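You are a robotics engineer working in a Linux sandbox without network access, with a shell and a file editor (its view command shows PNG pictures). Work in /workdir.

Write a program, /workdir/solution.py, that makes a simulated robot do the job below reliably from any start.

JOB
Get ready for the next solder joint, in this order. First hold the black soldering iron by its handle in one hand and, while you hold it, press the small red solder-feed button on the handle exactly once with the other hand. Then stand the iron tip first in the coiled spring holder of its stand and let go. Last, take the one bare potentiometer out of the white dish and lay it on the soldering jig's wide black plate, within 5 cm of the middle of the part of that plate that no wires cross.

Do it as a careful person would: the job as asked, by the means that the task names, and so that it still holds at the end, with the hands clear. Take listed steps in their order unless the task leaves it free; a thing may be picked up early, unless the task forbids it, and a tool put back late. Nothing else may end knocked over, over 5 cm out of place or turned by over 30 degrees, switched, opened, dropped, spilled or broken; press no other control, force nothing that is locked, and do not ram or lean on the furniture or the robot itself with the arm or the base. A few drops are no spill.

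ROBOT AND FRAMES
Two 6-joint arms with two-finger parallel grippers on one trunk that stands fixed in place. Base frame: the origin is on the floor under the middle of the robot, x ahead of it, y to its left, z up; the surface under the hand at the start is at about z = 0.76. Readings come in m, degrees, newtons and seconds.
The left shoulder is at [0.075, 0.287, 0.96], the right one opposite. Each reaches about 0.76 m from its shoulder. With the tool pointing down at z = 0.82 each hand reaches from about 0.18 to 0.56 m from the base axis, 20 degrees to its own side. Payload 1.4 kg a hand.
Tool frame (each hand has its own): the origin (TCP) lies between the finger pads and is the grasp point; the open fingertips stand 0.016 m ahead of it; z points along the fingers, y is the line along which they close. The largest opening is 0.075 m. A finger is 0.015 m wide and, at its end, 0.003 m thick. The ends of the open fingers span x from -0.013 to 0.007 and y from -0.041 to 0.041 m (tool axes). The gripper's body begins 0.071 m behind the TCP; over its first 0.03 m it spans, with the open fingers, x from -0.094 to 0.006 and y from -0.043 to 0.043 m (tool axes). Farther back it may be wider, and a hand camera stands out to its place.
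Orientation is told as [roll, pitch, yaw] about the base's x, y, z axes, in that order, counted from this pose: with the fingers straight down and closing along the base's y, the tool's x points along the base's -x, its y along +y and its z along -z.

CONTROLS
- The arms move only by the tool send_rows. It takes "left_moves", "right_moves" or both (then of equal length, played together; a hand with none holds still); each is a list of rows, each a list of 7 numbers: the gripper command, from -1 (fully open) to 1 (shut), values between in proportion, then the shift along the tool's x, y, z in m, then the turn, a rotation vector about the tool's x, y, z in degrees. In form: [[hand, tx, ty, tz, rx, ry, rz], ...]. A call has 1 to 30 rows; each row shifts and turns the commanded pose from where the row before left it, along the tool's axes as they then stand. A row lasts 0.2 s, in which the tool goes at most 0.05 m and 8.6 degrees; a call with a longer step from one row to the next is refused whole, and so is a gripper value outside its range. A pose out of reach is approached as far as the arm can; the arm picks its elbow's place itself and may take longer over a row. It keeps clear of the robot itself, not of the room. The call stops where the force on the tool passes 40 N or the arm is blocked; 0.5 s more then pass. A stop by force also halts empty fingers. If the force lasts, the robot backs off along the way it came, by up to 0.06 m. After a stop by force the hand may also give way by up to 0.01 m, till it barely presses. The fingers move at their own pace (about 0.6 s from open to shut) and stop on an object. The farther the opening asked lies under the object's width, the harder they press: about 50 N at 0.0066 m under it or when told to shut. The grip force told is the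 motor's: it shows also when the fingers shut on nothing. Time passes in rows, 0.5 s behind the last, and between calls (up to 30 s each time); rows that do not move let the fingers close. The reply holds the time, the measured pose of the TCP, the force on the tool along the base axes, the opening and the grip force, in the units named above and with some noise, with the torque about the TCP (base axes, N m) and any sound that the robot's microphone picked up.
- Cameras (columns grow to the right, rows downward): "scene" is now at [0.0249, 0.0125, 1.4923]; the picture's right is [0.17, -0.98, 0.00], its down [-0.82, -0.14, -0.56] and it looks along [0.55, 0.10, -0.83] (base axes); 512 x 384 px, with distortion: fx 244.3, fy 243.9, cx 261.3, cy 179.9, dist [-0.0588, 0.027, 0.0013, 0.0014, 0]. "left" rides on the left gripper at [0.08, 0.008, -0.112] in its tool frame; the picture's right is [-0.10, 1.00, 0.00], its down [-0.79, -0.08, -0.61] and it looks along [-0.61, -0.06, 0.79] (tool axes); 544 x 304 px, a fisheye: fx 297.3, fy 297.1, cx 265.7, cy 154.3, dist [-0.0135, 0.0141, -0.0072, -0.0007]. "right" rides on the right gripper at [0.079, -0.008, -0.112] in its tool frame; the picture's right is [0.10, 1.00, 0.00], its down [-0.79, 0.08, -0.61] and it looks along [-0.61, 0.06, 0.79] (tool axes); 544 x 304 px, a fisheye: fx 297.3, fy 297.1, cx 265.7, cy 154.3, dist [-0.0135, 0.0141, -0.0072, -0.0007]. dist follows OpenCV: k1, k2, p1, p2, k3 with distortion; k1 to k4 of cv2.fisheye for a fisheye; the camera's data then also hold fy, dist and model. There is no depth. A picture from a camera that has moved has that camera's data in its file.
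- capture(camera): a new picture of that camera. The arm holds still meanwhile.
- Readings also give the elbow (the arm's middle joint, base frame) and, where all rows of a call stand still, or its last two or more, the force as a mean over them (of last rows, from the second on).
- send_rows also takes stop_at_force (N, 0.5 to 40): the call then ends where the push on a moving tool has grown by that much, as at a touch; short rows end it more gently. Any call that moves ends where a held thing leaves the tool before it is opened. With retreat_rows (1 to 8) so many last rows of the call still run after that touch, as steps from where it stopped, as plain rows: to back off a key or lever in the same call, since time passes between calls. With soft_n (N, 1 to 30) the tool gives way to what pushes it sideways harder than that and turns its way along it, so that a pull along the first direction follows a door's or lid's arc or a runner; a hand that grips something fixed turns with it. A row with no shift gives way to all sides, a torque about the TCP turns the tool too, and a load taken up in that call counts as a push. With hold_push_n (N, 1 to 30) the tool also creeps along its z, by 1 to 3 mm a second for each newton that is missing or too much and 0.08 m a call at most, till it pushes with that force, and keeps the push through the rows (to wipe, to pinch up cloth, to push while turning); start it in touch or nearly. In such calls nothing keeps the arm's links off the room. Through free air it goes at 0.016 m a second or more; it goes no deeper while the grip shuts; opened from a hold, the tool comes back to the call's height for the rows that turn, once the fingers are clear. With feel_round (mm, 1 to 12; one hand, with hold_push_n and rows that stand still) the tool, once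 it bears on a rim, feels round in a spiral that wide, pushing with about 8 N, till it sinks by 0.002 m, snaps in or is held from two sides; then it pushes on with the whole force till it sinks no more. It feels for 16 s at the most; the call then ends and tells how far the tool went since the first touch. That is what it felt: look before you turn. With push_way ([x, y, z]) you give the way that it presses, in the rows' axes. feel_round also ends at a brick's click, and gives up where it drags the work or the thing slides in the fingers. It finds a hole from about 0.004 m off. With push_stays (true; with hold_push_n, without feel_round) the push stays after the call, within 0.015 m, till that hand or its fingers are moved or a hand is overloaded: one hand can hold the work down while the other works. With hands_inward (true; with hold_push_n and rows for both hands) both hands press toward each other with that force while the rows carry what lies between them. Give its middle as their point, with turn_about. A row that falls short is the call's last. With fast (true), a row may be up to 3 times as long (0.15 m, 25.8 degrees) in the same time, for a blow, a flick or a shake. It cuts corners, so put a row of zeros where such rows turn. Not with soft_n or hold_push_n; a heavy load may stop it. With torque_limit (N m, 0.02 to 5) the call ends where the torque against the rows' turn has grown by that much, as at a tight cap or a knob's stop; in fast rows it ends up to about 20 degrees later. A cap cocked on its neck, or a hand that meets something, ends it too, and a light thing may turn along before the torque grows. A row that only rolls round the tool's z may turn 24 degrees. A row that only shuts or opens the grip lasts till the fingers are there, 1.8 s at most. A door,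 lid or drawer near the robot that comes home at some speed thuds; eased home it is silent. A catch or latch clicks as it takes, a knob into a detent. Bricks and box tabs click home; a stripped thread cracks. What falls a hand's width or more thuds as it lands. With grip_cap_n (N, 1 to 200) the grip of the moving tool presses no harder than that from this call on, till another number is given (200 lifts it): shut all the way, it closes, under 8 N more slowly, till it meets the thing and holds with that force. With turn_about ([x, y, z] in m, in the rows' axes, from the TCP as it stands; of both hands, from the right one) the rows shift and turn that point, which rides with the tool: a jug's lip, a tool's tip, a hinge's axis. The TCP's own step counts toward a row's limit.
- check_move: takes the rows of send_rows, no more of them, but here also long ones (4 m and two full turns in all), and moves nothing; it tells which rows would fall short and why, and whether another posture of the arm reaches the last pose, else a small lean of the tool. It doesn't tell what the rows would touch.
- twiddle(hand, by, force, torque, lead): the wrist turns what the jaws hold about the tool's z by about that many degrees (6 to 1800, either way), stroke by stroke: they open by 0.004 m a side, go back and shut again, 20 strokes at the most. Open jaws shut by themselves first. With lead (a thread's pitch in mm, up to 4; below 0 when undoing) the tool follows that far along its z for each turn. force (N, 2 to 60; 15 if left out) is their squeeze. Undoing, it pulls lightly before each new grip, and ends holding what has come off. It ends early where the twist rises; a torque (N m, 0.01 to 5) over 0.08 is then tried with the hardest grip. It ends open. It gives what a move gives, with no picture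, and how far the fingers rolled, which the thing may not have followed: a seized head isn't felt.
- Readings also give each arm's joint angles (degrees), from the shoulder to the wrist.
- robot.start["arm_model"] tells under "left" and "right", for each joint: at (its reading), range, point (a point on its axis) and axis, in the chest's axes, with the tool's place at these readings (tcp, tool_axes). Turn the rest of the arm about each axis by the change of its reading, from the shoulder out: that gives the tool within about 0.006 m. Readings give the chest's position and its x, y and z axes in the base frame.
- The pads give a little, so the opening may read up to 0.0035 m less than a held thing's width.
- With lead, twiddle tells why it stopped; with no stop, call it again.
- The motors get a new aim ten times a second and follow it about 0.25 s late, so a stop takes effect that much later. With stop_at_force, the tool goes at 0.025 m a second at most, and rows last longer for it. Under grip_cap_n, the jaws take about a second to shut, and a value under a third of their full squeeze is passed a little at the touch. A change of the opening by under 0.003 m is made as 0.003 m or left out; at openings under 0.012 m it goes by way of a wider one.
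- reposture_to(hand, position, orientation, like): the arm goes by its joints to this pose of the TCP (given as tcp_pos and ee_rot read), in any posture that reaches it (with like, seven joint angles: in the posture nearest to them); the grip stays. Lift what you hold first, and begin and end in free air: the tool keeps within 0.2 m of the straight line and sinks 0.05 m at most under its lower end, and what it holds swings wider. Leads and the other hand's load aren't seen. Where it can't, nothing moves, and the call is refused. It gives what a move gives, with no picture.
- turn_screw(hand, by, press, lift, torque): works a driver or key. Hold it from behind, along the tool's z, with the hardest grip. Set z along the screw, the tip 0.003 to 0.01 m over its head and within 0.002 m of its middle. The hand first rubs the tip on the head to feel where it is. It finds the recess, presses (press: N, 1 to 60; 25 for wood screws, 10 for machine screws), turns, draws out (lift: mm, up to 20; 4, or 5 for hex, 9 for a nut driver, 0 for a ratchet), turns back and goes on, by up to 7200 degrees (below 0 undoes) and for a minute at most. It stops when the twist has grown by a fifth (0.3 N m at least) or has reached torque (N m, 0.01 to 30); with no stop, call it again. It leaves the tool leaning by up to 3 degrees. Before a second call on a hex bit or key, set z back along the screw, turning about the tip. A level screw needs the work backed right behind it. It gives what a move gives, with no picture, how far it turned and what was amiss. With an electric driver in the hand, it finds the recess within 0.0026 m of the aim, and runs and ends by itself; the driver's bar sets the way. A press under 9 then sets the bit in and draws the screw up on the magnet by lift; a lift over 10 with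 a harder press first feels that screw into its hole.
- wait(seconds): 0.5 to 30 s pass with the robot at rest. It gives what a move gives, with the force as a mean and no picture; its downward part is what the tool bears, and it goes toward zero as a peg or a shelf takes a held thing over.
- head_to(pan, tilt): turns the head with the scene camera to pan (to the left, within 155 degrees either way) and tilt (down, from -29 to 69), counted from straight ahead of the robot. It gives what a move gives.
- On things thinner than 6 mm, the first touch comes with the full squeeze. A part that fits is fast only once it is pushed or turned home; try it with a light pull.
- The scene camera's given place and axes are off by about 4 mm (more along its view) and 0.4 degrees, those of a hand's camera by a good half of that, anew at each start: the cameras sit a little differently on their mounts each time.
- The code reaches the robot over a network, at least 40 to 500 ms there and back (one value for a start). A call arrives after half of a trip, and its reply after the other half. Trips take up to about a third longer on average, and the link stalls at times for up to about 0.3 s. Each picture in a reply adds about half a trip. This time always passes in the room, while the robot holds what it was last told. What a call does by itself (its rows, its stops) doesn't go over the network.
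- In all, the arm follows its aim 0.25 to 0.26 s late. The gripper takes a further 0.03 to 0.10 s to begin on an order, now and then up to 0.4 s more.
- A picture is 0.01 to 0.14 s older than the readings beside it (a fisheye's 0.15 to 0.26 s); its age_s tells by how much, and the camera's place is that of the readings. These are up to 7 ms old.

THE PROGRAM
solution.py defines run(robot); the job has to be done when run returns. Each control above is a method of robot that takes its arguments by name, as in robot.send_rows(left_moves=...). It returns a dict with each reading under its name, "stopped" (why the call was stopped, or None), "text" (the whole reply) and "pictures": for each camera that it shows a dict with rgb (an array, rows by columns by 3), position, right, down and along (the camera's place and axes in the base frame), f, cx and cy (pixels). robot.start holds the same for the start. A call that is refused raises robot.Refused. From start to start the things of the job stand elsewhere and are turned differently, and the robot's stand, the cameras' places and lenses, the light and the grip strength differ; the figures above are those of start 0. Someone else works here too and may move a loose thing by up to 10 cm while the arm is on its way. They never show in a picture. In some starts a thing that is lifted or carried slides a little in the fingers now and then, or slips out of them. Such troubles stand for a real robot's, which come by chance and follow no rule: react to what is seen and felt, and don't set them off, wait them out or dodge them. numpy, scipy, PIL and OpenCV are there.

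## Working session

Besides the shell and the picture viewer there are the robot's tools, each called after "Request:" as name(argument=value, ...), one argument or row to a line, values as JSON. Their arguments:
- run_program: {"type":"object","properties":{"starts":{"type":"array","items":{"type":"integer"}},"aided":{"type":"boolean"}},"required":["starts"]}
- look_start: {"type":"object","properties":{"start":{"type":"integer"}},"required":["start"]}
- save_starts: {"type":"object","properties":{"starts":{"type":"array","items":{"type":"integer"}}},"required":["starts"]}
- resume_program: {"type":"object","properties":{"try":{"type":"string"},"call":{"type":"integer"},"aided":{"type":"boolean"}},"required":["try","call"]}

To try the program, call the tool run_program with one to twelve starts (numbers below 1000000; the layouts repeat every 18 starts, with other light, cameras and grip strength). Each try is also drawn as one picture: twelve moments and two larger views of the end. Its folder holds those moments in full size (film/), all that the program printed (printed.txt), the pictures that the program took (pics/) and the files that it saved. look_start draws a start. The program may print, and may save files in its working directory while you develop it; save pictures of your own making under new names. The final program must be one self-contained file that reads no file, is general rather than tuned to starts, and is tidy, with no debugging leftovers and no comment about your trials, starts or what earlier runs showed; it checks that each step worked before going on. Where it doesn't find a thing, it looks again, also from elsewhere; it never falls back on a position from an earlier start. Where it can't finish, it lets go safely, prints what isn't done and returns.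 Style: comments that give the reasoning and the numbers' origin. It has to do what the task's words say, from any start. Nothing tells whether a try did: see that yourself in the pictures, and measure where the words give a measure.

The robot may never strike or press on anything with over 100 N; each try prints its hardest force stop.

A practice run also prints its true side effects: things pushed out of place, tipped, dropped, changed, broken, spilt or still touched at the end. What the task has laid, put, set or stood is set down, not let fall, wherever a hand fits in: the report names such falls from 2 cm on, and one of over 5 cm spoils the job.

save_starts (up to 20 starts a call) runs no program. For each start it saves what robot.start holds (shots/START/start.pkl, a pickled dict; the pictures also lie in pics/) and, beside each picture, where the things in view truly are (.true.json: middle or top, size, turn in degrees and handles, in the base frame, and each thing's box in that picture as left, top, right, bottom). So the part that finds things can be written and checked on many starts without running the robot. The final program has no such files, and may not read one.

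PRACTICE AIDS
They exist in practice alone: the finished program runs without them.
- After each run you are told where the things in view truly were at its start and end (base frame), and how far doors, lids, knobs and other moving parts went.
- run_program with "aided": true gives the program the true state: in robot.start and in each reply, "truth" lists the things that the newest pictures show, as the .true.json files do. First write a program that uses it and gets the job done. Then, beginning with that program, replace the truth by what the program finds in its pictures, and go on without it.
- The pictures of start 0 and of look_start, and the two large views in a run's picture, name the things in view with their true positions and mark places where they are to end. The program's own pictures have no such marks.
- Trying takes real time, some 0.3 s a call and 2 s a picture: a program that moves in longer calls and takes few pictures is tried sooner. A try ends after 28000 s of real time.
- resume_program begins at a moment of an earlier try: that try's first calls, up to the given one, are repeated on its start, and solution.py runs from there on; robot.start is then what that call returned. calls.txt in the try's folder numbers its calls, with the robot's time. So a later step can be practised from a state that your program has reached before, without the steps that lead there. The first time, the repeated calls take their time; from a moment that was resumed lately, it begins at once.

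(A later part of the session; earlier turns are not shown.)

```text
truly, at the start (base frame, m): soldering iron middle [0.369, -0.223, 0.771], turned 99.0 degrees; solder feed button middle [0.373, -0.222, 0.782], slid to -0.0 (shut 0.0, open 0.002); spring holder top [0.564, -0.116, 0.777], turned -90.0 degrees; jig-held potentiometer middle [0.52, 0.286, 0.773], turned -90.0 degrees; black jig plate top [0.38, 0.095, 0.779], turned -95.0 degrees; jig-held potentiometer middle [0.345, 0.048, 0.772], turned -95.0 degrees; jig-held potentiometer middle [0.361, 0.046, 0.772], turned -95.0 degrees; potentiometer shaft middle [0.344, 0.036, 0.77], turned to 150.0 degrees (shut 0.0, open 300.0); potentiometer shaft middle [0.36, 0.034, 0.77], turned to 150.0 degrees (shut 0.0, open 300.0); jig-held potentiometer middle [0.376, 0.045, 0.772], turned -95.0 degrees; lead plug middle [0.377, 0.156, 0.763], turned to -0.1 degrees (shut 0.0, open 100.0); potentiometer shaft middle [0.375, 0.033, 0.77], turned to 150.0 degrees (shut 0.0, open 300.0); jig-held potentiometer middle [0.392, 0.044, 0.772], turned -95.0 degrees; jig-held potentiometer middle [0.407, 0.042, 0.772], turned -95.0 degrees; soldering jig middle [0.419, 0.046, 0.77], turned -95.0 degrees; lead wire middle [0.372, 0.2, 0.762], turned to -0.2 degrees (shut 0.0, open 100.0)
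truly, at the end (base frame, m): soldering iron middle [0.579, -0.115, 0.887], turned -180.0 degrees; solder feed button middle [0.568, -0.111, 0.889], slid to -0.0 (shut 0.0, open 0.002); spring holder top [0.564, -0.116, 0.777], turned -90.0 degrees; jig-held potentiometer middle [0.399, 0.075, 0.787], turned -88.0 degrees; black jig plate top [0.381, 0.095, 0.779], turned -95.0 degrees; lead dish middle [0.405, 0.64, 0.773], turned -90.0 degrees; cream card sheet middle [0.454, 0.362, 0.76], its own corners [[0.314, 0.552, 0.76], [0.31, 0.182, 0.76], [0.593, 0.172, 0.761], [0.597, 0.542, 0.76]], 100% lying open; red wire end middle [0.364, 0.26, 0.762], turned to -0.0 degrees (shut 0.0, open 40.0); yellow wire end middle [0.367, 0.26, 0.762], turned to -0.0 degrees (shut 0.0, open 40.0); wire lead middle [0.366, 0.255, 0.762], turned 95.0 degrees; solder feed tube middle [0.533, -0.35, 0.808]; wire lead middle [0.44, 0.275, 0.762], turned -73.0 degrees; wire lead middle [0.449, 0.271, 0.762], turned -65.0 degrees; lead wire middle [0.37, 0.22, 0.762], turned to -0.0 degrees (shut 0.0, open 100.0); yellow wire end middle [0.441, 0.269, 0.761], turned to 0.5 degrees (shut 0.0, open 40.0); red wire end middle [0.444, 0.269, 0.762], turned to 0.0 degrees (shut 0.0, open 40.0)
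truly, parts that move: solder feed button slides from 0 (shut) to 2 (open) mm: -0 at the start, -0 to 1.5 on the way, -0 at the end; potentiometer shaft turns from 0 (shut) to 300 (open) degrees: 150 at the start, 150 to 150 on the way, 150 at the end; potentiometer shaft turns from 0 (shut) to 300 (open) degrees: 150 at the start, 150 to 150 on the way, 150 at the end; lead plug turns from 0 (shut) to 100 (open) degrees: -0.1 at the start, -0.4 to -0 on the way, -0.4 at the end; potentiometer shaft turns from 0 (shut) to 300 (open) degrees: 150 at the start, 150 to 150 on the way, 150 at the end; lead wire turns from 0 (shut) to 100 (open) degrees: -0.2 at the start, -0.7 to 0 on the way, -0 at the end; lead plug turns from 0 (shut) to 100 (open) degrees: -0 at the start, -0 to -0 on the way, -0 at the end; lead plug turns from 0 (shut) to 100 (open) degrees: -0 at the start, -0 to -0 on the way, -0 at the end

start 70: the program ran to its end; ended at 210 s after 186 calls; force stops 0; side effects: none; picture: runs/038_start70/film.png
truly, at the start (base frame, m): soldering iron middle [0.398, -0.2, 0.771], turned 111.0 degrees; solder feed button middle [0.402, -0.198, 0.782], slid to -0.0 (shut 0.0, open 0.002); spring holder top [0.614, -0.116, 0.777], turned -90.0 degrees; jig-held potentiometer middle [0.57, 0.286, 0.773], turned -90.0 degrees; black jig plate top [0.43, 0.095, 0.779], turned -95.0 degrees; short paper sheet middle [0.437, -0.158, 0.76], its own corners [[0.361, -0.076, 0.76], [0.347, -0.216, 0.761], [0.511, -0.234, 0.76], [0.529, -0.106, 0.76]], 100% lying open; jig-held potentiometer middle [0.395, 0.048, 0.772], turned -95.0 degrees; jig-held potentiometer middle [0.411, 0.046, 0.772], turned -95.0 degrees; jig-held potentiometer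 middle [0.426, 0.045, 0.772], turned -95.0 degrees; pen cap middle [0.507, -0.152, 0.763], turned 95.0 degrees; jig-held potentiometer middle [0.442, 0.044, 0.772], turned -95.0 degrees; lower paper sheet middle [0.478, -0.045, 0.76], its own corners [[0.376, 0.062, 0.76], [0.355, -0.128, 0.761], [0.58, -0.154, 0.76], [0.6, 0.039, 0.76]], 100% lying open; jig-held potentiometer middle [0.457, 0.042, 0.772], turned -95.0 degrees; soldering jig middle [0.469, 0.046, 0.77], turned -95.0 degrees; jig-held potentiometer middle [0.473, 0.041, 0.772], turned -95.0 degrees; packing tape roll middle [0.563, -0.224, 0.797], turned -90.0 degrees
truly, at the end (base frame, m): soldering iron middle [0.628, -0.112, 0.887], turned -168.0 degrees; solder feed button middle [0.616, -0.111, 0.889], slid to -0.0 (shut 0.0, open 0.002); spring holder top [0.614, -0.116, 0.777], turned -90.0 degrees; jig-held potentiometer middle [0.447, 0.102, 0.787], turned -90.0 degrees; black jig plate top [0.432, 0.094, 0.779], turned -95.0 degrees; lead dish middle [0.455, 0.64, 0.773], turned -90.0 degrees; red wire end middle [0.414, 0.26, 0.762], turned to -0.0 degrees (shut 0.0, open 40.0); yellow wire end middle [0.417, 0.26, 0.762], turned to -0.0 degrees (shut 0.0, open 40.0); cream card sheet middle [0.504, 0.362, 0.76], its own corners [[0.364, 0.552, 0.76], [0.36, 0.182, 0.76], [0.643, 0.172, 0.761], [0.647, 0.542, 0.76]], 100% lying open; wire lead middle [0.416, 0.255, 0.762], turned 95.0 degrees; wire lead middle [0.487, 0.277, 0.763], turned -70.0 degrees; lead wire middle [0.419, 0.22, 0.762], turned to 0.0 degrees (shut 0.0, open 100.0); wire lead middle [0.49, 0.275, 0.762], turned -73.0 degrees; yellow wire end middle [0.489, 0.273, 0.763], turned to -0.8 degrees (shut 0.0, open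 40.0); red wire end middle [0.49, 0.273, 0.764], turned to -0.3 degrees (shut 0.0, open 40.0); wire lead middle [0.499, 0.271, 0.762], turned -65.0 degrees
truly, parts that move: solder feed button slides from 0 (shut) to 2 (open) mm: -0 at the start, -0 to 1.9 on the way, -0 at the end; lead plug turns from 0 (shut) to 100 (open) degrees: -0 at the start, -0 to -0 on the way, -0 at the end; lead plug turns from 0 (shut) to 100 (open) degrees: -0 at the start, -0 to -0 on the way, -0 at the end; lead plug turns from 0 (shut) to 100 (open) degrees: 0 at the start, 0 to 0 on the way, 0 at the end; lead plug turns from 0 (shut) to 100 (open) degrees: -0 at the start, -0 to -0 on the way, -0 at the end; lead wire turns from 0 (shut) to 100 (open) degrees: -0 at the start, -0 to -0 on the way, -0 at the end; lead plug turns from 0 (shut) to 100 (open) degrees: -0 at the start, -0 to -0 on the way, -0 at the end; lead plug turns from 0 (shut) to 100 (open) degrees: -0 at the start, -0 to -0 on the way, -0 at the end

start 71: the program ran to its end; ended at 192 s after 186 calls; force stops 0; side effects: none; picture: runs/038_start71/film.png
truly, at the start (base frame, m): soldering iron middle [0.306, -0.283, 0.771], turned 62.0 degrees; solder feed button middle [0.31, -0.284, 0.782], slid to -0.0 (shut 0.0, open 0.002); spring holder top [0.514, -0.216, 0.777], turned -90.0 degrees; jig-held potentiometer middle [0.47, 0.186, 0.773], turned -90.0 degrees; black jig plate top [0.33, -0.005, 0.779], turned -95.0 degrees; lead plug middle [0.327, 0.056, 0.763], turned to -0.1 degrees (shut 0.0, open 100.0); lead wire middle [0.324, 0.08, 0.762], turned to 0.0 degrees (shut 0.0, open 100.0); jig-held potentiometer middle [0.295, -0.052, 0.772], turned -95.0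 degrees; jig-held potentiometer middle [0.311, -0.054, 0.772], turned -95.0 degrees; lead wire middle [0.32, 0.12, 0.762], turned to 0.0 degrees (shut 0.0, open 100.0); potentiometer shaft middle [0.294, -0.064, 0.77], turned to 150.0 degrees (shut 0.0, open 300.0); jig-held potentiometer middle [0.326, -0.055, 0.772], turned -95.0 degrees; potentiometer shaft middle [0.31, -0.066, 0.77], turned to 150.0 degrees (shut 0.0, open 300.0); lead wire middle [0.402, 0.029, 0.78], turned to -0.0 degrees (shut 0.0, open 100.0); jig-held potentiometer middle [0.342, -0.056, 0.772], turned -95.0 degrees; potentiometer shaft middle [0.325, -0.067, 0.77], turned to 150.0 degrees (shut 0.0, open 300.0)
truly, at the end (base frame, m): soldering iron middle [0.53, -0.217, 0.886], turned 176.0 degrees; solder feed button middle [0.519, -0.211, 0.889], slid to -0.0 (shut 0.0, open 0.002); spring holder top [0.514, -0.216, 0.777], turned -90.0 degrees; jig-held potentiometer middle [0.352, -0.002, 0.787], turned -86.0 degrees; black jig plate top [0.329, -0.005, 0.779], turned -95.0 degrees; lead dish middle [0.355, 0.54, 0.773], turned -90.0 degrees; iron cable middle [0.477, -0.405, 0.852]; kitchen scale tare button middle [0.299, 0.67, 0.779], slid to -0.0 (shut 0.0, open 0.002); solder feed tube middle [0.483, -0.44, 0.808]; packing tape roll middle [0.463, -0.324, 0.797], turned -90.0 degrees; short paper sheet middle [0.337, -0.258, 0.76], its own corners [[0.26, -0.176, 0.76], [0.247, -0.317, 0.76], [0.411, -0.334, 0.76], [0.429, -0.206, 0.76]], 100% lying open; heat dial middle [0.52, -0.566, 0.795], turned to 162.0 degrees (shut 0.0, open 270.0); spare solder spool middle [0.52, -0.495, 0.775], turned -90.0 degrees; cream card sheet middle [0.404, 0.262, 0.76], its own corners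 [[0.264, 0.452, 0.76], [0.26, 0.082, 0.76], [0.543, 0.072, 0.761], [0.547, 0.442, 0.76]], 100% lying open; kitchen scale middle [0.385, 0.725, 0.769], turned -90.0 degrees; pen cap middle [0.407, -0.251, 0.763], turned 94.0 degrees
truly, parts that move: solder feed button slides from 0 (shut) to 2 (open) mm: -0 at the start, -0 to 1.7 on the way, -0 at the end; lead plug turns from 0 (shut) to 100 (open) degrees: -0.1 at the start, -0.2 to -0 on the way, -0.2 at the end; lead wire turns from 0 (shut) to 100 (open) degrees: 0 at the start, 0 to 0 on the way, 0 at the end; lead wire turns from 0 (shut) to 100 (open) degrees: 0 at the start, 0 to 0 on the way, 0 at the end; potentiometer shaft turns from 0 (shut) to 300 (open) degrees: 150 at the start, 150 to 150 on the way, 150 at the end; potentiometer shaft turns from 0 (shut) to 300 (open) degrees: 150 at the start, 150 to 150 on the way, 150 at the end; lead wire turns from 0 (shut) to 100 (open) degrees: -0 at the start, -0 to -0 on the way, -0 at the end; potentiometer shaft turns from 0 (shut) to 300 (open) degrees: 150 at the start, 150 to 150 on the way, 150 at the end

start 72: the program ran to its end; ended at 234 s after 187 calls; force stops 0; side effects: none; picture: runs/038_start72/film.png
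truly, at the start (base frame, m): soldering iron middle [0.353, -0.209, 0.771], turned 106.0 degrees; solder feed button middle [0.356, -0.208, 0.782], slid to -0.0 (shut 0.0, open 0.002); spring holder top [0.564, -0.116, 0.777], turned -90.0 degrees; jig-held potentiometer middle [0.52, 0.286, 0.773], turned -90.0 degrees; black jig plate top [0.38, 0.095, 0.779], turned -95.0 degrees; jig-held potentiometer middle [0.345, 0.048, 0.772], turned -95.0 degrees; jig-held potentiometer middle [0.361, 0.046, 0.772], turned -95.0 degrees; short paper sheet middle [0.387, -0.158, 0.76], its own corners [[0.311, -0.076, 0.76], [0.297, -0.216, 0.761], [0.461, -0.234, 0.76], [0.479, -0.106, 0.76]], 100% lying open; jig-held potentiometer middle [0.376, 0.045, 0.772], turned -95.0 degrees; jig-held potentiometer middle [0.392, 0.044, 0.772], turned -95.0 degrees; jig-held potentiometer middle [0.407, 0.042, 0.772], turned -95.0 degrees; lead plug middle [0.377, 0.156, 0.763], turned to -0.1 degrees (shut 0.0, open 100.0); soldering jig middle [0.419, 0.046, 0.77], turned -95.0 degrees; jig-held potentiometer middle [0.423, 0.041, 0.772], turned -95.0 degrees; pen cap middle [0.457, -0.152, 0.763], turned 94.0 degrees; lead wire middle [0.455, 0.072, 0.78], turned to -0.7 degrees (shut 0.0, open 100.0)
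truly, at the end (base frame, m): soldering iron middle [0.578, -0.111, 0.887], turned -168.0 degrees; solder feed button middle [0.565, -0.112, 0.889], slid to -0.0 (shut 0.0, open 0.002); spring holder top [0.564, -0.116, 0.777], turned -90.0 degrees; jig-held potentiometer middle [0.395, 0.101, 0.787], turned -109.0 degrees; black jig plate top [0.38, 0.095, 0.779], turned -95.0 degrees; lead dish middle [0.405, 0.64, 0.773], turned -90.0 degrees; cream card sheet middle [0.454, 0.362, 0.76], its own corners [[0.314, 0.552, 0.76], [0.31, 0.182, 0.76], [0.593, 0.172, 0.761], [0.597, 0.542, 0.76]], 100% lying open; red wire end middle [0.364, 0.26, 0.762], turned to -0.0 degrees (shut 0.0, open 40.0); yellow wire end middle [0.367, 0.26, 0.762], turned to 0.0 degrees (shut 0.0, open 40.0); wire lead middle [0.366, 0.255, 0.762], turned 95.0 degrees; wire lead middle [0.438, 0.278, 0.765], turned -71.0 degrees; solder feed tube middle [0.532, -0.358, 0.811]; wire lead middle [0.44, 0.275, 0.762], turned -73.0 degrees; red wire end middle [0.441, 0.274, 0.766], turned to -0.0 degrees (shut 0.0, open 40.0); yellow wire end middle [0.44, 0.273, 0.764], turned to -0.0 degrees (shut 0.0, open 40.0); lead wire middle [0.37, 0.22, 0.762], turned to 0.0 degrees (shut 0.0, open 100.0)
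truly, parts that move: solder feed button slides from 0 (shut) to 2 (open) mm: -0 at the start, -0 to 1.9 on the way, -0 at the end; lead plug turns from 0 (shut) to 100 (open) degrees: -0.1 at the start, -0.4 to -0 on the way, -0.4 at the end; lead wire turns from 0 (shut) to 100 (open) degrees: -0.7 at the start, -0.7 to 0 on the way, 0 at the end; lead plug turns from 0 (shut) to 100 (open) degrees: -0 at the start, -0 to -0 on the way, -0 at the end; lead plug turns from 0 (shut) to 100 (open) degrees: 0 at the start, 0 to 0 on the way, 0 at the end; lead plug turns from 0 (shut) to 100 (open) degrees: -0 at the start, -0 to -0 on the way, -0 at the end; lead wire turns from 0 (shut) to 100 (open) degrees: 0 at the start, 0 to 0 on the way, 0 at the end; lead plug turns from 0 (shut) to 100 (open) degrees: -0 at the start, -0 to -0 on the way, -0 at the end

start 73: the program ran to its end; ended at 206 s after 174 calls; force stops 0; side effects: none; picture: runs/038_start73/film.png
truly, at the start (base frame, m): soldering iron middle [0.27, -0.313, 0.771], turned 102.0 degrees; solder feed button middle [0.273, -0.312, 0.782], slid to -0.0 (shut 0.0, open 0.002); spring holder top [0.464, -0.216, 0.777], turned -90.0 degrees; jig-held potentiometer middle [0.42, 0.186, 0.773], turned -90.0 degrees; black jig plate top [0.28, -0.005, 0.779], turned -95.0 degrees; jig-held potentiometer middle [0.261, -0.053, 0.772], turned -95.0 degrees; jig-held potentiometer middle [0.276, -0.055, 0.772], turned -95.0 degrees; jig-held potentiometer middle [0.245, -0.052, 0.772], turned -95.0 degrees; jig-held potentiometer middle [0.292, -0.056, 0.772], turned -95.0 degrees; potentiometer shaft middle [0.26, -0.066, 0.77], turned to 150.0 degrees (shut 0.0, open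 300.0); jig-held potentiometer middle [0.307, -0.058, 0.772], turned -95.0 degrees; potentiometer shaft middle [0.275, -0.067, 0.77], turned to 150.0 degrees (shut 0.0, open 300.0); potentiometer shaft middle [0.244, -0.064, 0.77], turned to 150.0 degrees (shut 0.0, open 300.0); potentiometer shaft middle [0.291, -0.068, 0.77], turned to 150.0 degrees (shut 0.0, open 300.0); soldering jig middle [0.319, -0.054, 0.77], turned -95.0 degrees; lead wire middle [0.355, -0.028, 0.78], turned to -0.7 degrees (shut 0.0, open 100.0)
truly, at the end (base frame, m): soldering iron middle [0.479, -0.211, 0.886], turned -160.0 degrees; solder feed button middle [0.468, -0.208, 0.889], slid to -0.0 (shut 0.0, open 0.002); spring holder top [0.464, -0.216, 0.777], turned -90.0 degrees; jig-held potentiometer middle [0.296, -0.013, 0.787], turned -92.0 degrees; black jig plate top [0.28, -0.005, 0.779], turned -95.0 degrees; lead plug middle [0.241, 0.522, 0.766], turned to -0.0 degrees (shut 0.0, open 100.0); lead plug middle [0.241, 0.54, 0.766], turned to -0.0 degrees (shut 0.0, open 100.0); lead plug middle [0.241, 0.557, 0.766], turned to -0.0 degrees (shut 0.0, open 100.0); lead dish middle [0.305, 0.54, 0.773], turned -90.0 degrees; lead plug middle [0.241, 0.572, 0.766], turned to -0.0 degrees (shut 0.0, open 100.0); solder feed tube middle [0.429, -0.443, 0.809]; iron cable middle [0.436, -0.377, 0.836]; kitchen scale tare button middle [0.249, 0.67, 0.779], slid to -0.0 (shut 0.0, open 0.002); packing tape roll middle [0.413, -0.323, 0.797], turned -90.0 degrees; heat dial middle [0.47, -0.566, 0.795], turned to 162.0 degrees (shut 0.0, open 270.0); spare solder spool middle [0.47, -0.495, 0.775], turned -90.0 degrees
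truly, parts that move: solder feed button slides from 0 (shut) to 2 (open) mm: -0 at the start, -0 to 1.6 on the way, -0 at the end; potentiometer shaft turns from 0 (shut) to 300 (open) degrees: 150 at the start, 150 to 150 on the way, 150 at the end; potentiometer shaft turns from 0 (shut) to 300 (open) degrees: 150 at the start, 150 to 150 on the way, 150 at the end; potentiometer shaft turns from 0 (shut) to 300 (open) degrees: 150 at the start, 150 to 150 on the way, 150 at the end; potentiometer shaft turns from 0 (shut) to 300 (open) degrees: 150 at the start, 150 to 150 on the way, 150 at the end; lead wire turns from 0 (shut) to 100 (open) degrees: -0.7 at the start, -0.7 to -0 on the way, 0 at the end; lead plug turns from 0 (shut) to 100 (open) degrees: -0 at the start, -0 to -0 on the way, -0 at the end; lead plug turns from 0 (shut) to 100 (open) degrees: -0 at the start, -0 to -0 on the way, -0 at the end

start 74: the program ran to its end; ended at 243 s after 204 calls; force stops 0; side effects: none; picture: runs/038_start74/film.png
truly, at the start (base frame, m): soldering iron middle [0.312, -0.301, 0.771], turned 66.0 degrees; solder feed button middle [0.316, -0.302, 0.782], slid to -0.0 (shut 0.0, open 0.002); spring holder top [0.514, -0.216, 0.777], turned -90.0 degrees; jig-held potentiometer middle [0.47, 0.186, 0.773], turned -90.0 degrees; black jig plate top [0.33, -0.005, 0.779], turned -95.0 degrees; jig-held potentiometer middle [0.295, -0.052, 0.772], turned -95.0 degrees; jig-held potentiometer middle [0.311, -0.054, 0.772], turned -95.0 degrees; lead plug middle [0.327, 0.056, 0.763], turned to -0.1 degrees (shut 0.0, open 100.0); potentiometer shaft middle [0.294, -0.064, 0.77], turned to 150.0 degrees (shut 0.0, open 300.0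); jig-held potentiometer middle [0.326, -0.055, 0.772], turned -95.0 degrees; jig-held potentiometer middle [0.342, -0.056, 0.772], turned -95.0 degrees; lead wire middle [0.322, 0.1, 0.762], turned to -0.2 degrees (shut 0.0, open 100.0); soldering jig middle [0.369, -0.054, 0.77], turned -95.0 degrees; lead wire middle [0.402, 0.029, 0.78], turned to -0.0 degrees (shut 0.0, open 100.0); jig-held potentiometer middle [0.357, -0.058, 0.772], turned -95.0 degrees; lead wire middle [0.32, 0.12, 0.762], turned to 0.0 degrees (shut 0.0, open 100.0)
truly, at the end (base frame, m): soldering iron middle [0.53, -0.214, 0.886], turned -168.0 degrees; solder feed button middle [0.519, -0.209, 0.888], slid to -0.0 (shut 0.0, open 0.002); spring holder top [0.514, -0.216, 0.777], turned -90.0 degrees; jig-held potentiometer middle [0.341, -0.014, 0.787], turned -90.0 degrees; black jig plate top [0.331, -0.005, 0.779], turned -95.0 degrees; lead dish middle [0.355, 0.54, 0.773], turned -90.0 degrees; iron cable middle [0.476, -0.394, 0.851]; kitchen scale tare button middle [0.299, 0.67, 0.779], slid to -0.0 (shut 0.0, open 0.002); solder feed tube middle [0.483, -0.444, 0.807]; short paper sheet middle [0.337, -0.258, 0.76], its own corners [[0.26, -0.176, 0.76], [0.247, -0.317, 0.76], [0.411, -0.334, 0.76], [0.429, -0.206, 0.76]], 100% lying open; packing tape roll middle [0.463, -0.324, 0.797], turned -90.0 degrees; cream card sheet middle [0.404, 0.262, 0.76], its own corners [[0.264, 0.452, 0.76], [0.26, 0.082, 0.76], [0.543, 0.072, 0.761], [0.547, 0.442, 0.76]], 100% lying open; spare solder spool middle [0.52, -0.495, 0.775], turned -90.0 degrees; heat dial middle [0.52, -0.566, 0.795], turned to 162.0 degrees (shut 0.0, open 270.0); pen cap middle [0.407, -0.251, 0.763],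 turned 93.0 degrees; kitchen scale middle [0.385, 0.725, 0.769], turned -90.0 degrees
truly, parts that move: solder feed button slides from 0 (shut) to 2 (open) mm: -0 at the start, -0 to 1.5 on the way, -0 at the end; lead plug turns from 0 (shut) to 100 (open) degrees: -0.1 at the start, -0.1 to -0 on the way, -0 at the end; potentiometer shaft turns from 0 (shut) to 300 (open) degrees: 150 at the start, 150 to 150 on the way, 150 at the end; lead wire turns from 0 (shut) to 100 (open) degrees: -0.2 at the start, -0.2 to -0.2 on the way, -0.2 at the end; lead wire turns from 0 (shut) to 100 (open) degrees: -0 at the start, -0 to -0 on the way, -0 at the end; lead wire turns from 0 (shut) to 100 (open) degrees: 0 at the start, 0 to 0 on the way, 0 at the end; lead plug turns from 0 (shut) to 100 (open) degrees: -0 at the start, -0 to -0 on the way, -0 at the end; lead plug turns from 0 (shut) to 100 (open) degrees: -0 at the start, -0 to -0 on the way, -0 at the end
While pressing the iron's button and standing it in its coil: the right hand was stopped: stopped in row 5 (right hand): the held thing left the tool; the commanded pose is now the measured one.

start 75: the program ran to its end; ended at 211 s after 183 calls; force stops 0; side effects: none; picture: runs/038_start75/film.png
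truly, at the start (base frame, m): soldering iron middle [0.343, -0.269, 0.771], turned 112.0 degrees; solder feed button middle [0.347, -0.268, 0.782], slid to -0.0 (shut 0.0, open 0.002); spring holder top [0.564, -0.166, 0.777], turned -90.0 degrees; jig-held potentiometer middle [0.52, 0.236, 0.773], turned -90.0 degrees; black jig plate top [0.38, 0.045, 0.779], turned -95.0 degrees; short paper sheet middle [0.387, -0.208, 0.76], its own corners [[0.311, -0.126, 0.76], [0.297, -0.266, 0.761], [0.461, -0.284, 0.76], [0.479, -0.156, 0.76]], 100% lying open; jig-held potentiometer middle [0.345, -0.002, 0.772], turned -95.0 degrees; potentiometer shaft middle [0.344, -0.014, 0.77], turned to 150.0 degrees (shut 0.0, open 300.0); jig-held potentiometer middle [0.361, -0.004, 0.772], turned -95.0 degrees; potentiometer shaft middle [0.36, -0.016, 0.77], turned to 150.0 degrees (shut 0.0, open 300.0); jig-held potentiometer middle [0.376, -0.005, 0.772], turned -95.0 degrees; lead plug middle [0.377, 0.106, 0.763], turned to -0.1 degrees (shut 0.0, open 100.0); potentiometer shaft middle [0.375, -0.017, 0.77], turned to 150.0 degrees (shut 0.0, open 300.0); jig-held potentiometer middle [0.392, -0.006, 0.772], turned -95.0 degrees; pen cap middle [0.457, -0.202, 0.763], turned 94.0 degrees; potentiometer shaft middle [0.391, -0.019, 0.77], turned to 150.0 degrees (shut 0.0, open 300.0)
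truly, at the end (base frame, m): soldering iron middle [0.577, -0.164, 0.887], turned 179.0 degrees; solder feed button middle [0.565, -0.163, 0.889], slid to -0.0 (shut 0.0, open 0.002); spring holder top [0.564, -0.166, 0.777], turned -90.0 degrees; jig-held potentiometer middle [0.402, 0.049, 0.787], turned -89.0 degrees; black jig plate top [0.382, 0.046, 0.779], turned -95.0 degrees; lead dish middle [0.405, 0.59, 0.773], turned -90.0 degrees; kitchen scale tare button middle [0.349, 0.72, 0.779], slid to -0.0 (shut 0.0, open 0.002); cream card sheet middle [0.454, 0.312, 0.76], its own corners [[0.314, 0.502, 0.76], [0.31, 0.132, 0.76], [0.593, 0.122, 0.761], [0.597, 0.492, 0.76]], 100% lying open; solder feed tube middle [0.538, -0.407, 0.809]; iron cable middle [0.543, -0.331, 0.838]; red wire end middle [0.364, 0.21, 0.762], turned to -0.0 degrees (shut 0.0, open 40.0); yellow wire end middle [0.367, 0.21, 0.762], turned to 0.0 degrees (shut 0.0, open 40.0); short paper sheet middle [0.387, -0.208, 0.76], its own corners [[0.311, -0.126, 0.76], [0.297, -0.266, 0.76], [0.461, -0.284, 0.76], [0.479, -0.156, 0.76]], 100% lying open; wire lead middle [0.366, 0.205, 0.762], turned 95.0 degrees; wire lead middle [0.438, 0.228, 0.765], turned -71.0 degrees; packing tape roll middle [0.513, -0.274, 0.797], turned -90.0 degrees
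truly, parts that move: solder feed button slides from 0 (shut) to 2 (open) mm: -0 at the start, -0 to 1.1 on the way, -0 at the end; potentiometer shaft turns from 0 (shut) to 300 (open) degrees: 150 at the start, 150 to 150 on the way, 150 at the end; potentiometer shaft turns from 0 (shut) to 300 (open) degrees: 150 at the start, 150 to 150 on the way, 150 at the end; lead plug turns from 0 (shut) to 100 (open) degrees: -0.1 at the start, -0.3 to -0 on the way, -0.3 at the end; potentiometer shaft turns from 0 (shut) to 300 (open) degrees: 150 at the start, 150 to 150 on the way, 150 at the end; potentiometer shaft turns from 0 (shut) to 300 (open) degrees: 150 at the start, 150 to 150 on the way, 150 at the end; lead plug turns from 0 (shut) to 100 (open) degrees: -0 at the start, -0 to -0 on the way, -0 at the end; lead plug turns from 0 (shut) to 100 (open) degrees: -0 at the start, -0 to -0 on the way, -0 at the end

start 76: the program ran to its end; ended at 239 s after 236 calls; force stops 0; side effects: none; picture: runs/038_start76/film.png
truly, at the start (base frame, m): soldering iron middle [0.421, -0.235, 0.771], turned 110.0 degrees; solder feed button middle [0.424, -0.233, 0.782], slid to -0.0 (shut 0.0, open 0.002); spring holder top [0.614, -0.166, 0.777], turned -90.0 degrees; jig-held potentiometer middle [0.57, 0.236, 0.773], turned -90.0 degrees; black jig plate top [0.43, 0.045, 0.779], turned -95.0 degrees; short paper sheet middle [0.437, -0.208, 0.76], its own corners [[0.361, -0.126, 0.76], [0.347, -0.266, 0.76], [0.511, -0.284, 0.76], [0.529, -0.156, 0.76]], 100% lying open; pen cap middle [0.507, -0.202, 0.763], turned 95.0 degrees; jig-held potentiometer middle [0.395, -0.002, 0.772], turned -95.0 degrees; potentiometer shaft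 middle [0.394, -0.014, 0.77], turned to 150.0 degrees (shut 0.0, open 300.0); jig-held potentiometer middle [0.411, -0.004, 0.772], turned -95.0 degrees; lower paper sheet middle [0.478, -0.095, 0.76], its own corners [[0.376, 0.012, 0.76], [0.355, -0.178, 0.761], [0.58, -0.204, 0.76], [0.6, -0.011, 0.76]], 100% lying open; potentiometer shaft middle [0.41, -0.016, 0.77], turned to 150.0 degrees (shut 0.0, open 300.0); jig-held potentiometer middle [0.426, -0.005, 0.772], turned -95.0 degrees; lead plug middle [0.427, 0.106, 0.763], turned to -0.1 degrees (shut 0.0, open 100.0); packing tape roll middle [0.563, -0.274, 0.797], turned -90.0 degrees; jig-held potentiometer middle [0.442, -0.006, 0.772], turned -95.0 degrees
truly, at the end (base frame, m): soldering iron middle [0.629, -0.163, 0.887], turned -170.0 degrees; solder feed button middle [0.617, -0.16, 0.889], slid to -0.0 (shut 0.0, open 0.002); spring holder top [0.614, -0.166, 0.777], turned -90.0 degrees; jig-held potentiometer middle [0.436, 0.016, 0.787], turned 3.0 degrees; black jig plate top [0.431, 0.044, 0.779], turned -94.0 degrees; lead dish middle [0.455, 0.59, 0.773], turned -90.0 degrees; iron cable middle [0.57, -0.342, 0.85]; cream card sheet middle [0.504, 0.312, 0.76], its own corners [[0.364, 0.502, 0.76], [0.36, 0.132, 0.76], [0.643, 0.122, 0.761], [0.647, 0.492, 0.76]], 100% lying open; solder feed tube middle [0.58, -0.392, 0.809]; red wire end middle [0.414, 0.21, 0.762], turned to -0.0 degrees (shut 0.0, open 40.0); yellow wire end middle [0.417, 0.21, 0.762], turned to 0.0 degrees (shut 0.0, open 40.0); short paper sheet middle [0.437, -0.208, 0.76], its own corners [[0.361, -0.126, 0.76], [0.347, -0.266, 0.76], [0.511, -0.285, 0.76], [0.529, -0.156, 0.76]], 100% lying open; wire lead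 middle [0.416, 0.205, 0.762], turned 96.0 degrees; kitchen scale middle [0.485, 0.775, 0.769], turned -90.0 degrees; heat dial middle [0.62, -0.516, 0.795], turned to 162.0 degrees (shut 0.0, open 270.0); lead wire middle [0.419, 0.17, 0.762], turned to 0.0 degrees (shut 0.0, open 100.0)
truly, parts that move: solder feed button slides from 0 (shut) to 2 (open) mm: -0 at the start, -0 to 1.8 on the way, -0 at the end; potentiometer shaft turns from 0 (shut) to 300 (open) degrees: 150 at the start, 150 to 150 on the way, 150 at the end; potentiometer shaft turns from 0 (shut) to 300 (open) degrees: 150 at the start, 150 to 150 on the way, 150 at the end; lead plug turns from 0 (shut) to 100 (open) degrees: -0.1 at the start, -0.3 to -0 on the way, -0.3 at the end; lead plug turns from 0 (shut) to 100 (open) degrees: -0 at the start, -0 to -0 on the way, -0 at the end; lead plug turns from 0 (shut) to 100 (open) degrees: -0 at the start, -0 to -0 on the way, -0 at the end; lead plug turns from 0 (shut) to 100 (open) degrees: -0 at the start, -0 to -0 on the way, -0 at the end; lead wire turns from 0 (shut) to 100 (open) degrees: 0 at the start, 0 to 0 on the way, 0 at the end
While pressing the iron's button and standing it in its coil: the right hand was stopped: stopped in row 4 (right hand): the held thing left the tool; the commanded pose is now the measured one.

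start 77: the program ran to its end; ended at 215 s after 174 calls; force stops 0; side effects: none; picture: runs/038_start77/film.png
truly, at the start (base frame, m): soldering iron middle [0.443, -0.255, 0.771], turned 105.0 degrees; solder feed button middle [0.447, -0.254, 0.782], slid to -0.0 (shut 0.0, open 0.002); spring holder top [0.664, -0.166, 0.777], turned -90.0 degrees; jig-held potentiometer middle [0.62, 0.236, 0.773], turned -90.0 degrees; black jig plate top [0.48, 0.045, 0.779], turned -95.0 degrees; jig-held potentiometer middle [0.445, -0.002, 0.772], turned -95.0 degrees; jig-held potentiometer middle [0.461, -0.004, 0.772], turned -95.0 degrees; lead plug middle [0.477, 0.106, 0.763], turned to -0.2 degrees (shut 0.0, open 100.0); jig-held potentiometer middle [0.476, -0.005, 0.772], turned -95.0 degrees; jig-held potentiometer middle [0.492, -0.006, 0.772], turned -95.0 degrees; jig-held potentiometer middle [0.508, -0.008, 0.772], turned -95.0 degrees; soldering jig middle [0.519, -0.004, 0.77], turned -95.0 degrees; jig-held potentiometer middle [0.523, -0.009, 0.772], turned -95.0 degrees; jig-held potentiometer middle [0.539, -0.01, 0.772], turned -95.0 degrees; lead wire middle [0.555, 0.022, 0.78], turned to -0.7 degrees (shut 0.0, open 100.0); wired potentiometer middle [0.554, -0.011, 0.772], turned -95.0 degrees
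truly, at the end (base frame, m): soldering iron middle [0.677, -0.161, 0.887], turned -164.0 degrees; solder feed button middle [0.665, -0.162, 0.889], slid to -0.0 (shut 0.0, open 0.002); spring holder top [0.664, -0.166, 0.777], turned -90.0 degrees; jig-held potentiometer middle [0.499, 0.05, 0.787], turned -89.0 degrees; black jig plate top [0.48, 0.045, 0.779], turned -95.0 degrees; lead dish middle [0.505, 0.59, 0.773], turned -90.0 degrees; red wire end middle [0.464, 0.21, 0.762], turned to -0.0 degrees (shut 0.0, open 40.0); yellow wire end middle [0.467, 0.21, 0.762], turned to 0.0 degrees (shut 0.0, open 40.0); cream card sheet middle [0.554, 0.312, 0.76], its own corners [[0.414, 0.502, 0.76], [0.41, 0.132, 0.76], [0.693, 0.122, 0.761], [0.697, 0.492, 0.76]], 100% lying open; wire lead middle [0.466, 0.205, 0.762], turned 95.0 degrees; wire lead middle [0.538, 0.228, 0.765], turned -71.0 degrees; lead wire middle [0.47, 0.17, 0.762], turned to 0.0 degrees (shut 0.0, open 100.0); wire lead middle [0.54, 0.225, 0.762], turned -73.0 degrees; short paper sheet middle [0.487, -0.208, 0.76], its own corners [[0.411, -0.126, 0.76], [0.397, -0.266, 0.76], [0.561, -0.284, 0.76], [0.579, -0.156, 0.76]], 100% lying open
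truly, parts that move: solder feed button slides from 0 (shut) to 2 (open) mm: -0 at the start, -0 to 1.4 on the way, -0 at the end; lead plug turns from 0 (shut) to 100 (open) degrees: -0.2 at the start, -0.5 to -0.2 on the way, -0.5 at the end; lead wire turns from 0 (shut) to 100 (open) degrees: -0.7 at the start, -0.7 to -0 on the way, 0 at the end; lead plug turns from 0 (shut) to 100 (open) degrees: -0 at the start, -0 to -0 on the way, -0 at the end; lead plug turns from 0 (shut) to 100 (open) degrees: -0 at the start, -0 to -0 on the way, -0 at the end; lead plug turns from 0 (shut) to 100 (open) degrees: -0 at the start, -0 to -0 on the way, -0 at the end; lead plug turns from 0 (shut) to 100 (open) degrees: 0 at the start, 0 to 0 on the way, 0 at the end; lead plug turns from 0 (shut) to 100 (open) degrees: -0 at the start, -0 to -0 on the way, -0 at the end
```

```bash
cd /workdir && cp solution.py tmp/old/solution_038.py
./v 38 'braced|step' | cut -c1-150 | awk '/^==/{print; next} /braced/{print; next} {l[n++%6]=$0} /step/{if($7>0||1){}; print}' | grep -v 'step.* 0 \[' | head -90; ./v 38 '\*|While' | cut -c1-250
```

```text
== /workdir/runs/038_start66
[c57 p15 t78.0] braced [-0.067  -1.3733  0.0641] [ 72.6  39.4  96.4 -29.6 128.4 -75.6] [ -1.9   3.5 119.   55.7  79.3  98.1]
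[c63 p15 t89.4] step 23.2 20.1 1 [-0.1 -0.1  0.5  5.9 -0.6 -0.3] [0.  0.  0.  0.2 0.  0. ]
[c64 p15 t90.9] step 24.7 20.6 1 [-0.1 -0.1  0.5  6.1 -0.7 -0.3] [0.1 0.  0.  0.2 0.  0. ]
[c65 p15 t92.4] step 26.2 20.6 1 [-0.1 -0.1  0.4  6.5 -0.7 -0.3] [0.1 0.  0.  0.2 0.  0. ]
[c66 p15 t94.0] step 27.7 20.9 1 [ 0.  -0.1  0.3  6.8 -0.7 -0.3] [0.1 0.  0.  0.2 0.  0. ]
== /workdir/runs/038_start67
[c77 p27 t66.3] braced [ 0.8481 -1.4097  1.6984] [ 69.   45.4  94.6 -34.8 125.  -77.5] [ -4.3   3.6 118.6  55.9  79.6  95.8]
[c83 p27 t75.7] step 24.9 22.5 1 [ 0.   0.2  0.3  6.3  0.2 -0.1] [ 0.  -0.1  0.   0.   0.   0. ]
[c84 p27 t76.9] step 26.4 23.6 1 [ 0.1  0.2 -0.1  7.3  0.2 -0.2] [ 0.  -0.1  0.   0.   0.1  0. ]
[c85 p27 t78.1] step 27.9 23.6 1 [ 0.1  0.2 -0.1  7.2  0.2 -0.2] [ 0.  -0.1  0.   0.   0.1  0. ]
[c86 p27 t79.2] step 29.4 23.8 1 [ 0.1  0.2 -0.2  7.5  0.2 -0.2] [ 0.  -0.1  0.1  0.   0.1  0. ]
== /workdir/runs/038_start68
[c96 p27 t89.7] braced [ 0.1947  0.2844 -0.6341] [ 62.   46.5  91.3 -33.2 118.4 -80.3] [ -0.3  18.9 100.6  58.8  79.5  99.9]
[c102 p27 t99.0] step 22.6 19.4 1 [ 0.   0.3 -0.3  5.4  0.   0.1] [0.  0.  0.  0.  0.1 0. ]
[c103 p27 t100.2] step 24.1 19.8 1 [ 0.   0.3 -0.3  5.7 -0.1 -0.1] [0.  0.  0.  0.  0.1 0. ]
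[c104 p27 t101.4] step 25.6 19.8 1 [ 0.1  0.3 -0.4  5.8 -0.1  0. ] [0.  0.  0.  0.  0.1 0. ]
[c105 p27 t102.6] step 27.1 19.8 1 [ 0.   0.3 -0.5  6.1 -0.1 -0.1] [0.  0.  0.  0.  0.1 0. ]
== /workdir/runs/038_start69
[c87 p31 t103.5] braced [ 0.1114  0.0658 -0.3716] [ 65.3  47.7  92.9 -35.5 121.6 -79. ] [ -3.9   8.9 112.9  56.2  79.1  96.1]
[c94 p31 t116.2] step 24.4 20.4 1 [ 0.   0.1 -0.5  7.4  0.3 -0.2] [0.  0.  0.  0.  0.1 0. ]
[c95 p31 t117.7] step 25.9 20.2 1 [ 0.   0.1 -0.4  7.3  0.2 -0.4] [0.  0.  0.  0.  0.1 0. ]
[c96 p31 t119.2] step 27.4 20.3 1 [ 0.   0.1 -0.4  7.3  0.2 -0.4] [0.  0.  0.  0.  0.1 0. ]
[c97 p31 t120.7] step 28.9 20.7 1 [ 0.1  0.1 -0.4  7.5  0.2 -0.5] [0.  0.  0.  0.  0.1 0.1]
== /workdir/runs/038_start70
[c72 p23 t69.6] braced [-0.0215  0.5748 -1.6134] [ 63.2  47.1  88.7 -30.8 119.6 -79.9] [ -1.1  19.  100.   59.   79.7  99.1]
[c79 p23 t80.7] step 23.2 17.1 1 [ 0.   0.2 -0.6  6.  -0.1 -0.1] [0. 0. 0. 0. 0. 0.]
[c80 p23 t82.0] step 24.7 17.4 1 [ 0.   0.2 -0.6  6.  -0.1 -0.1] [0. 0. 0. 0. 0. 0.]
[c81 p23 t83.2] step 26.2 17.4 1 [ 0.   0.2 -0.6  6.  -0.1 -0.2] [0. 0. 0. 0. 0. 0.]
[c82 p23 t84.5] step 27.7 17.5 1 [ 0.   0.2 -0.8  6.6 -0.1 -0.3] [0.  0.  0.1 0.  0.  0. ]
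== /workdir/runs/038_start71
[c73 p24 t62.4] braced [ 0.4097 -1.8306  1.9399] [ 71.3  45.2  93.1 -32.7 127.2 -76.3] [ -4.5   4.  118.4  56.4  79.5  95.5]
[c77 p24 t69.2] step 22.1 19.4 1 [ 0.   0.1  0.1  6.   0.1 -0.2] [ 0.  -0.1  0.   0.1 -0.1  0. ]
[c78 p24 t70.4] step 23.6 19.8 1 [ 0.   0.2 -0.1  6.3  0.1 -0.2] [ 0.  -0.1  0.   0.1  0.   0. ]
[c79 p24 t71.6] step 25.1 20.3 1 [ 0.   0.2 -0.2  6.8  0.1 -0.3] [ 0.  -0.1  0.   0.1  0.   0. ]
[c80 p24 t72.7] step 26.6 20.2 1 [ 0.   0.2 -0.2  6.8  0.1 -0.4] [ 0.  -0.1  0.   0.1  0.   0. ]
== /workdir/runs/038_start72
[c66 p19 t73.1] braced [ 0.5964 -1.2185  1.5649] [ 69.   45.   92.5 -32.1 125.  -77.3] [ -4.    9.1 112.9  56.6  79.5  96.1]
[c73 p19 t84.8] step 26.2 21.7 1 [ 0.   0.2  0.   6.6 -0.1 -0.4] [0.  0.  0.  0.  0.  0.1]
[c74 p19 t86.3] step 27.7 22 1 [ 0.   0.2 -0.3  7.2 -0.1 -0.3] [0.  0.  0.  0.  0.  0.1]
[c75 p19 t87.6] step 29.2 21.9 1 [ 0.   0.2 -0.4  7.5 -0.1 -0.4] [0.  0.  0.  0.  0.  0.1]
[c76 p19 t89.0] step 30.7 22.6 1 [ 0.   0.2 -0.6  8.1 -0.1 -0.4] [0.  0.  0.  0.  0.1 0.1]
== /workdir/runs/038_start73
[c61 p17 t63.5] braced [ 0.31   -0.3678 -1.1072] [ 71.5  41.4  97.9 -33.1 127.4 -76.2] [ -4.4   3.6 119.1  55.8  79.3  95.6]
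[c67 p17 t73.2] step 22.1 20.5 1 [ 0.1  0.3 -0.2  6.5  0.1 -0.1] [ 0.   0.   0.   0.  -0.1  0. ]
[c68 p17 t74.5] step 23.6 20.7 1 [ 0.1  0.2 -0.4  7.1  0.1 -0.1] [0.  0.  0.1 0.1 0.  0. ]
[c69 p17 t75.7] step 25.1 20.7 1 [ 0.   0.2 -0.4  7.1  0.  -0.2] [0.  0.  0.1 0.  0.  0. ]
[c70 p17 t77.0] step 26.6 21 1 [ 0.1  0.3 -0.4  7.2  0.1 -0.2] [0.  0.  0.1 0.1 0.  0. ]
== /workdir/runs/038_start74
[c92 p26 t99.2] braced [ 0.0651 -1.0199  1.2247] [ 71.1  43.3  97.1 -34.5 127.  -76.5] [ -4.2   4.6 117.7  56.2  79.5  95.6]
[c95 p26 t105.3] step 19.9 19.2 1 [0.  0.3 0.2 5.4 0.2 0. ] [0. 0. 0. 0. 0. 0.]
[c96 p26 t106.6] step 21.4 19.3 1 [0.  0.3 0.2 5.4 0.2 0. ] [0.  0.  0.1 0.  0.  0. ]
[c97 p26 t107.9] step 22.9 19.5 1 [0.  0.3 0.2 5.5 0.2 0. ] [0.  0.  0.1 0.  0.  0. ]
[c98 p26 t109.2] step 24.4 19.7 1 [ 0.   0.3  0.2  5.6  0.1 -0.1] [0.  0.  0.1 0.  0.  0. ]
== /workdir/runs/038_start75
[c56 p16 t59.8] braced [-0.5332  0.2573 -1.6759] [ 70.2  43.9  95.5 -33.4 126.3 -76.8] [ -4.    8.3 114.   56.2  79.3  96.1]
[c62 p16 t69.6] step 21.5 17.2 1 [-0.1  0.1  0.1  5.3 -0.3 -0.2] [ 0.  -0.1  0.   0.1  0.   0. ]
[c63 p16 t70.9] step 23 16.9 1 [-0.1  0.1 -0.3  6.  -0.2 -0.6] [ 0.  -0.1  0.   0.   0.   0. ]
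[c64 p16 t72.1] step 24.5 17.2 1 [ 0.   0.1 -0.3  6.1 -0.2 -0.6] [ 0.  -0.1  0.   0.   0.   0. ]
[c65 p16 t73.4] step 26 17.4 1 [ 0.   0.1 -0.3  6.3 -0.2 -0.6] [ 0.  -0.1  0.   0.   0.   0. ]
== /workdir/runs/038_start76
[c111 p34 t100.3] braced [ 0.3616 -0.6983  0.3805] [ 60.3  54.2  81.4 -31.6 117.  -81.1] [-3.3 21.5 96.6 59.9 79.6 96.8]
[c113 p34 t104.9] step 17.6 14 1 [-0.1  0.1  0.4  3.4 -0.1 -0.1] [ 0.   0.  -0.1  0.1  0.   0. ]
[c114 p34 t106.1] step 19.1 14.2 1 [-0.1  0.1  0.3  3.6 -0.1 -0.2] [ 0.   0.  -0.1  0.1  0.   0. ]
[c115 p34 t107.3] step 20.6 14.6 1 [-0.1  0.   0.1  4.2 -0.1 -0.2] [ 0.   0.  -0.1  0.1  0.1  0. ]
== /workdir/runs/038_start77
[c56 p15 t63.5] braced [ 0.1079 -0.3616 -0.7994] [ 61.2  49.2  82.4 -27.1 117.6 -80.6] [-3.1 25.5 91.  61.9 79.4 97.2]
[c62 p15 t73.7] step 22.5 18.6 1 [ 0.   0.2 -0.1  5.1  0.  -0.3] [0.  0.  0.  0.1 0.  0. ]
[c63 p15 t75.0] step 24 18.5 1 [ 0.   0.2 -0.1  5.1  0.  -0.3] [0.  0.  0.  0.1 0.  0. ]
[c64 p15 t76.4] step 25.5 18.6 1 [ 0.   0.2 -0.3  5.7  0.1 -0.3] [0.  0.  0.  0.1 0.  0. ]
[c65 p15 t77.7] step 27 18.5 1 [ 0.   0.2 -0.3  5.6  0.  -0.5] [0.  0.  0.  0.1 0.  0. ]
== /workdir/runs/038_start66
[c30 p7 t38.7]   * stopped in row 1 (right hand): the force on the tool passed its limit at 40 N (the readings are from after the stop); the commanded pose is now the measured one []
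[c63 p15 t89.4]   *  ['heard: click']
[c144 p43 t217.4]   *  ['heard: thud, thud']
== /workdir/runs/038_start67
[c83 p27 t75.7]   *  ['heard: click']
[c131 p49 t123.5] While pressing the iron's button and standing it in its coil: the iron isn't seen over the coil.
== /workdir/runs/038_start68
[c31 p8 t29.0]   * stopped in row 4 (right hand): the held thing left the tool; the commanded pose is now the measured one []
[c31 p8 t29.0] While pressing the iron's button and standing it in its coil: the right hand was stopped: stopped in row 4 (right hand): the held thing left the tool; the commanded pose is now the measured one.
[c102 p27 t99.0]   *  ['heard: click']
== /workdir/runs/038_start69
[c94 p31 t116.2]   *  ['heard: click']
== /workdir/runs/038_start70
[c79 p23 t80.7]   *  ['heard: click']
[c182 p51 t202.5]   *  ['heard: thud']
== /workdir/runs/038_start71
[c77 p24 t69.2]   *  ['heard: click']
== /workdir/runs/038_start72
[c73 p19 t84.8]   *  ['heard: click']
== /workdir/runs/038_start73
[c67 p17 t73.2]   *  ['heard: click']
== /workdir/runs/038_start74
[c32 p7 t35.4]   * stopped in row 5 (right hand): the held thing left the tool; the commanded pose is now the measured one ['heard: thud']
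[c32 p7 t35.4] While pressing the iron's button and standing it in its coil: the right hand was stopped: stopped in row 5 (right hand): the held thing left the tool; the commanded pose is now the measured one.
[c95 p26 t105.3]   *  ['heard: click']
== /workdir/runs/038_start75
[c62 p16 t69.6]   *  ['heard: click']
== /workdir/runs/038_start76
[c30 p7 t28.9]   * stopped in row 4 (right hand): the held thing left the tool; the commanded pose is now the measured one []
[c30 p7 t28.9] While pressing the iron's button and standing it in its coil: the right hand was stopped: stopped in row 4 (right hand): the held thing left the tool; the commanded pose is now the measured one.
[c112 p34 t103.7]   *  ['heard: click']
== /workdir/runs/038_start77
[c62 p15 t73.7]   *  ['heard: click']
```

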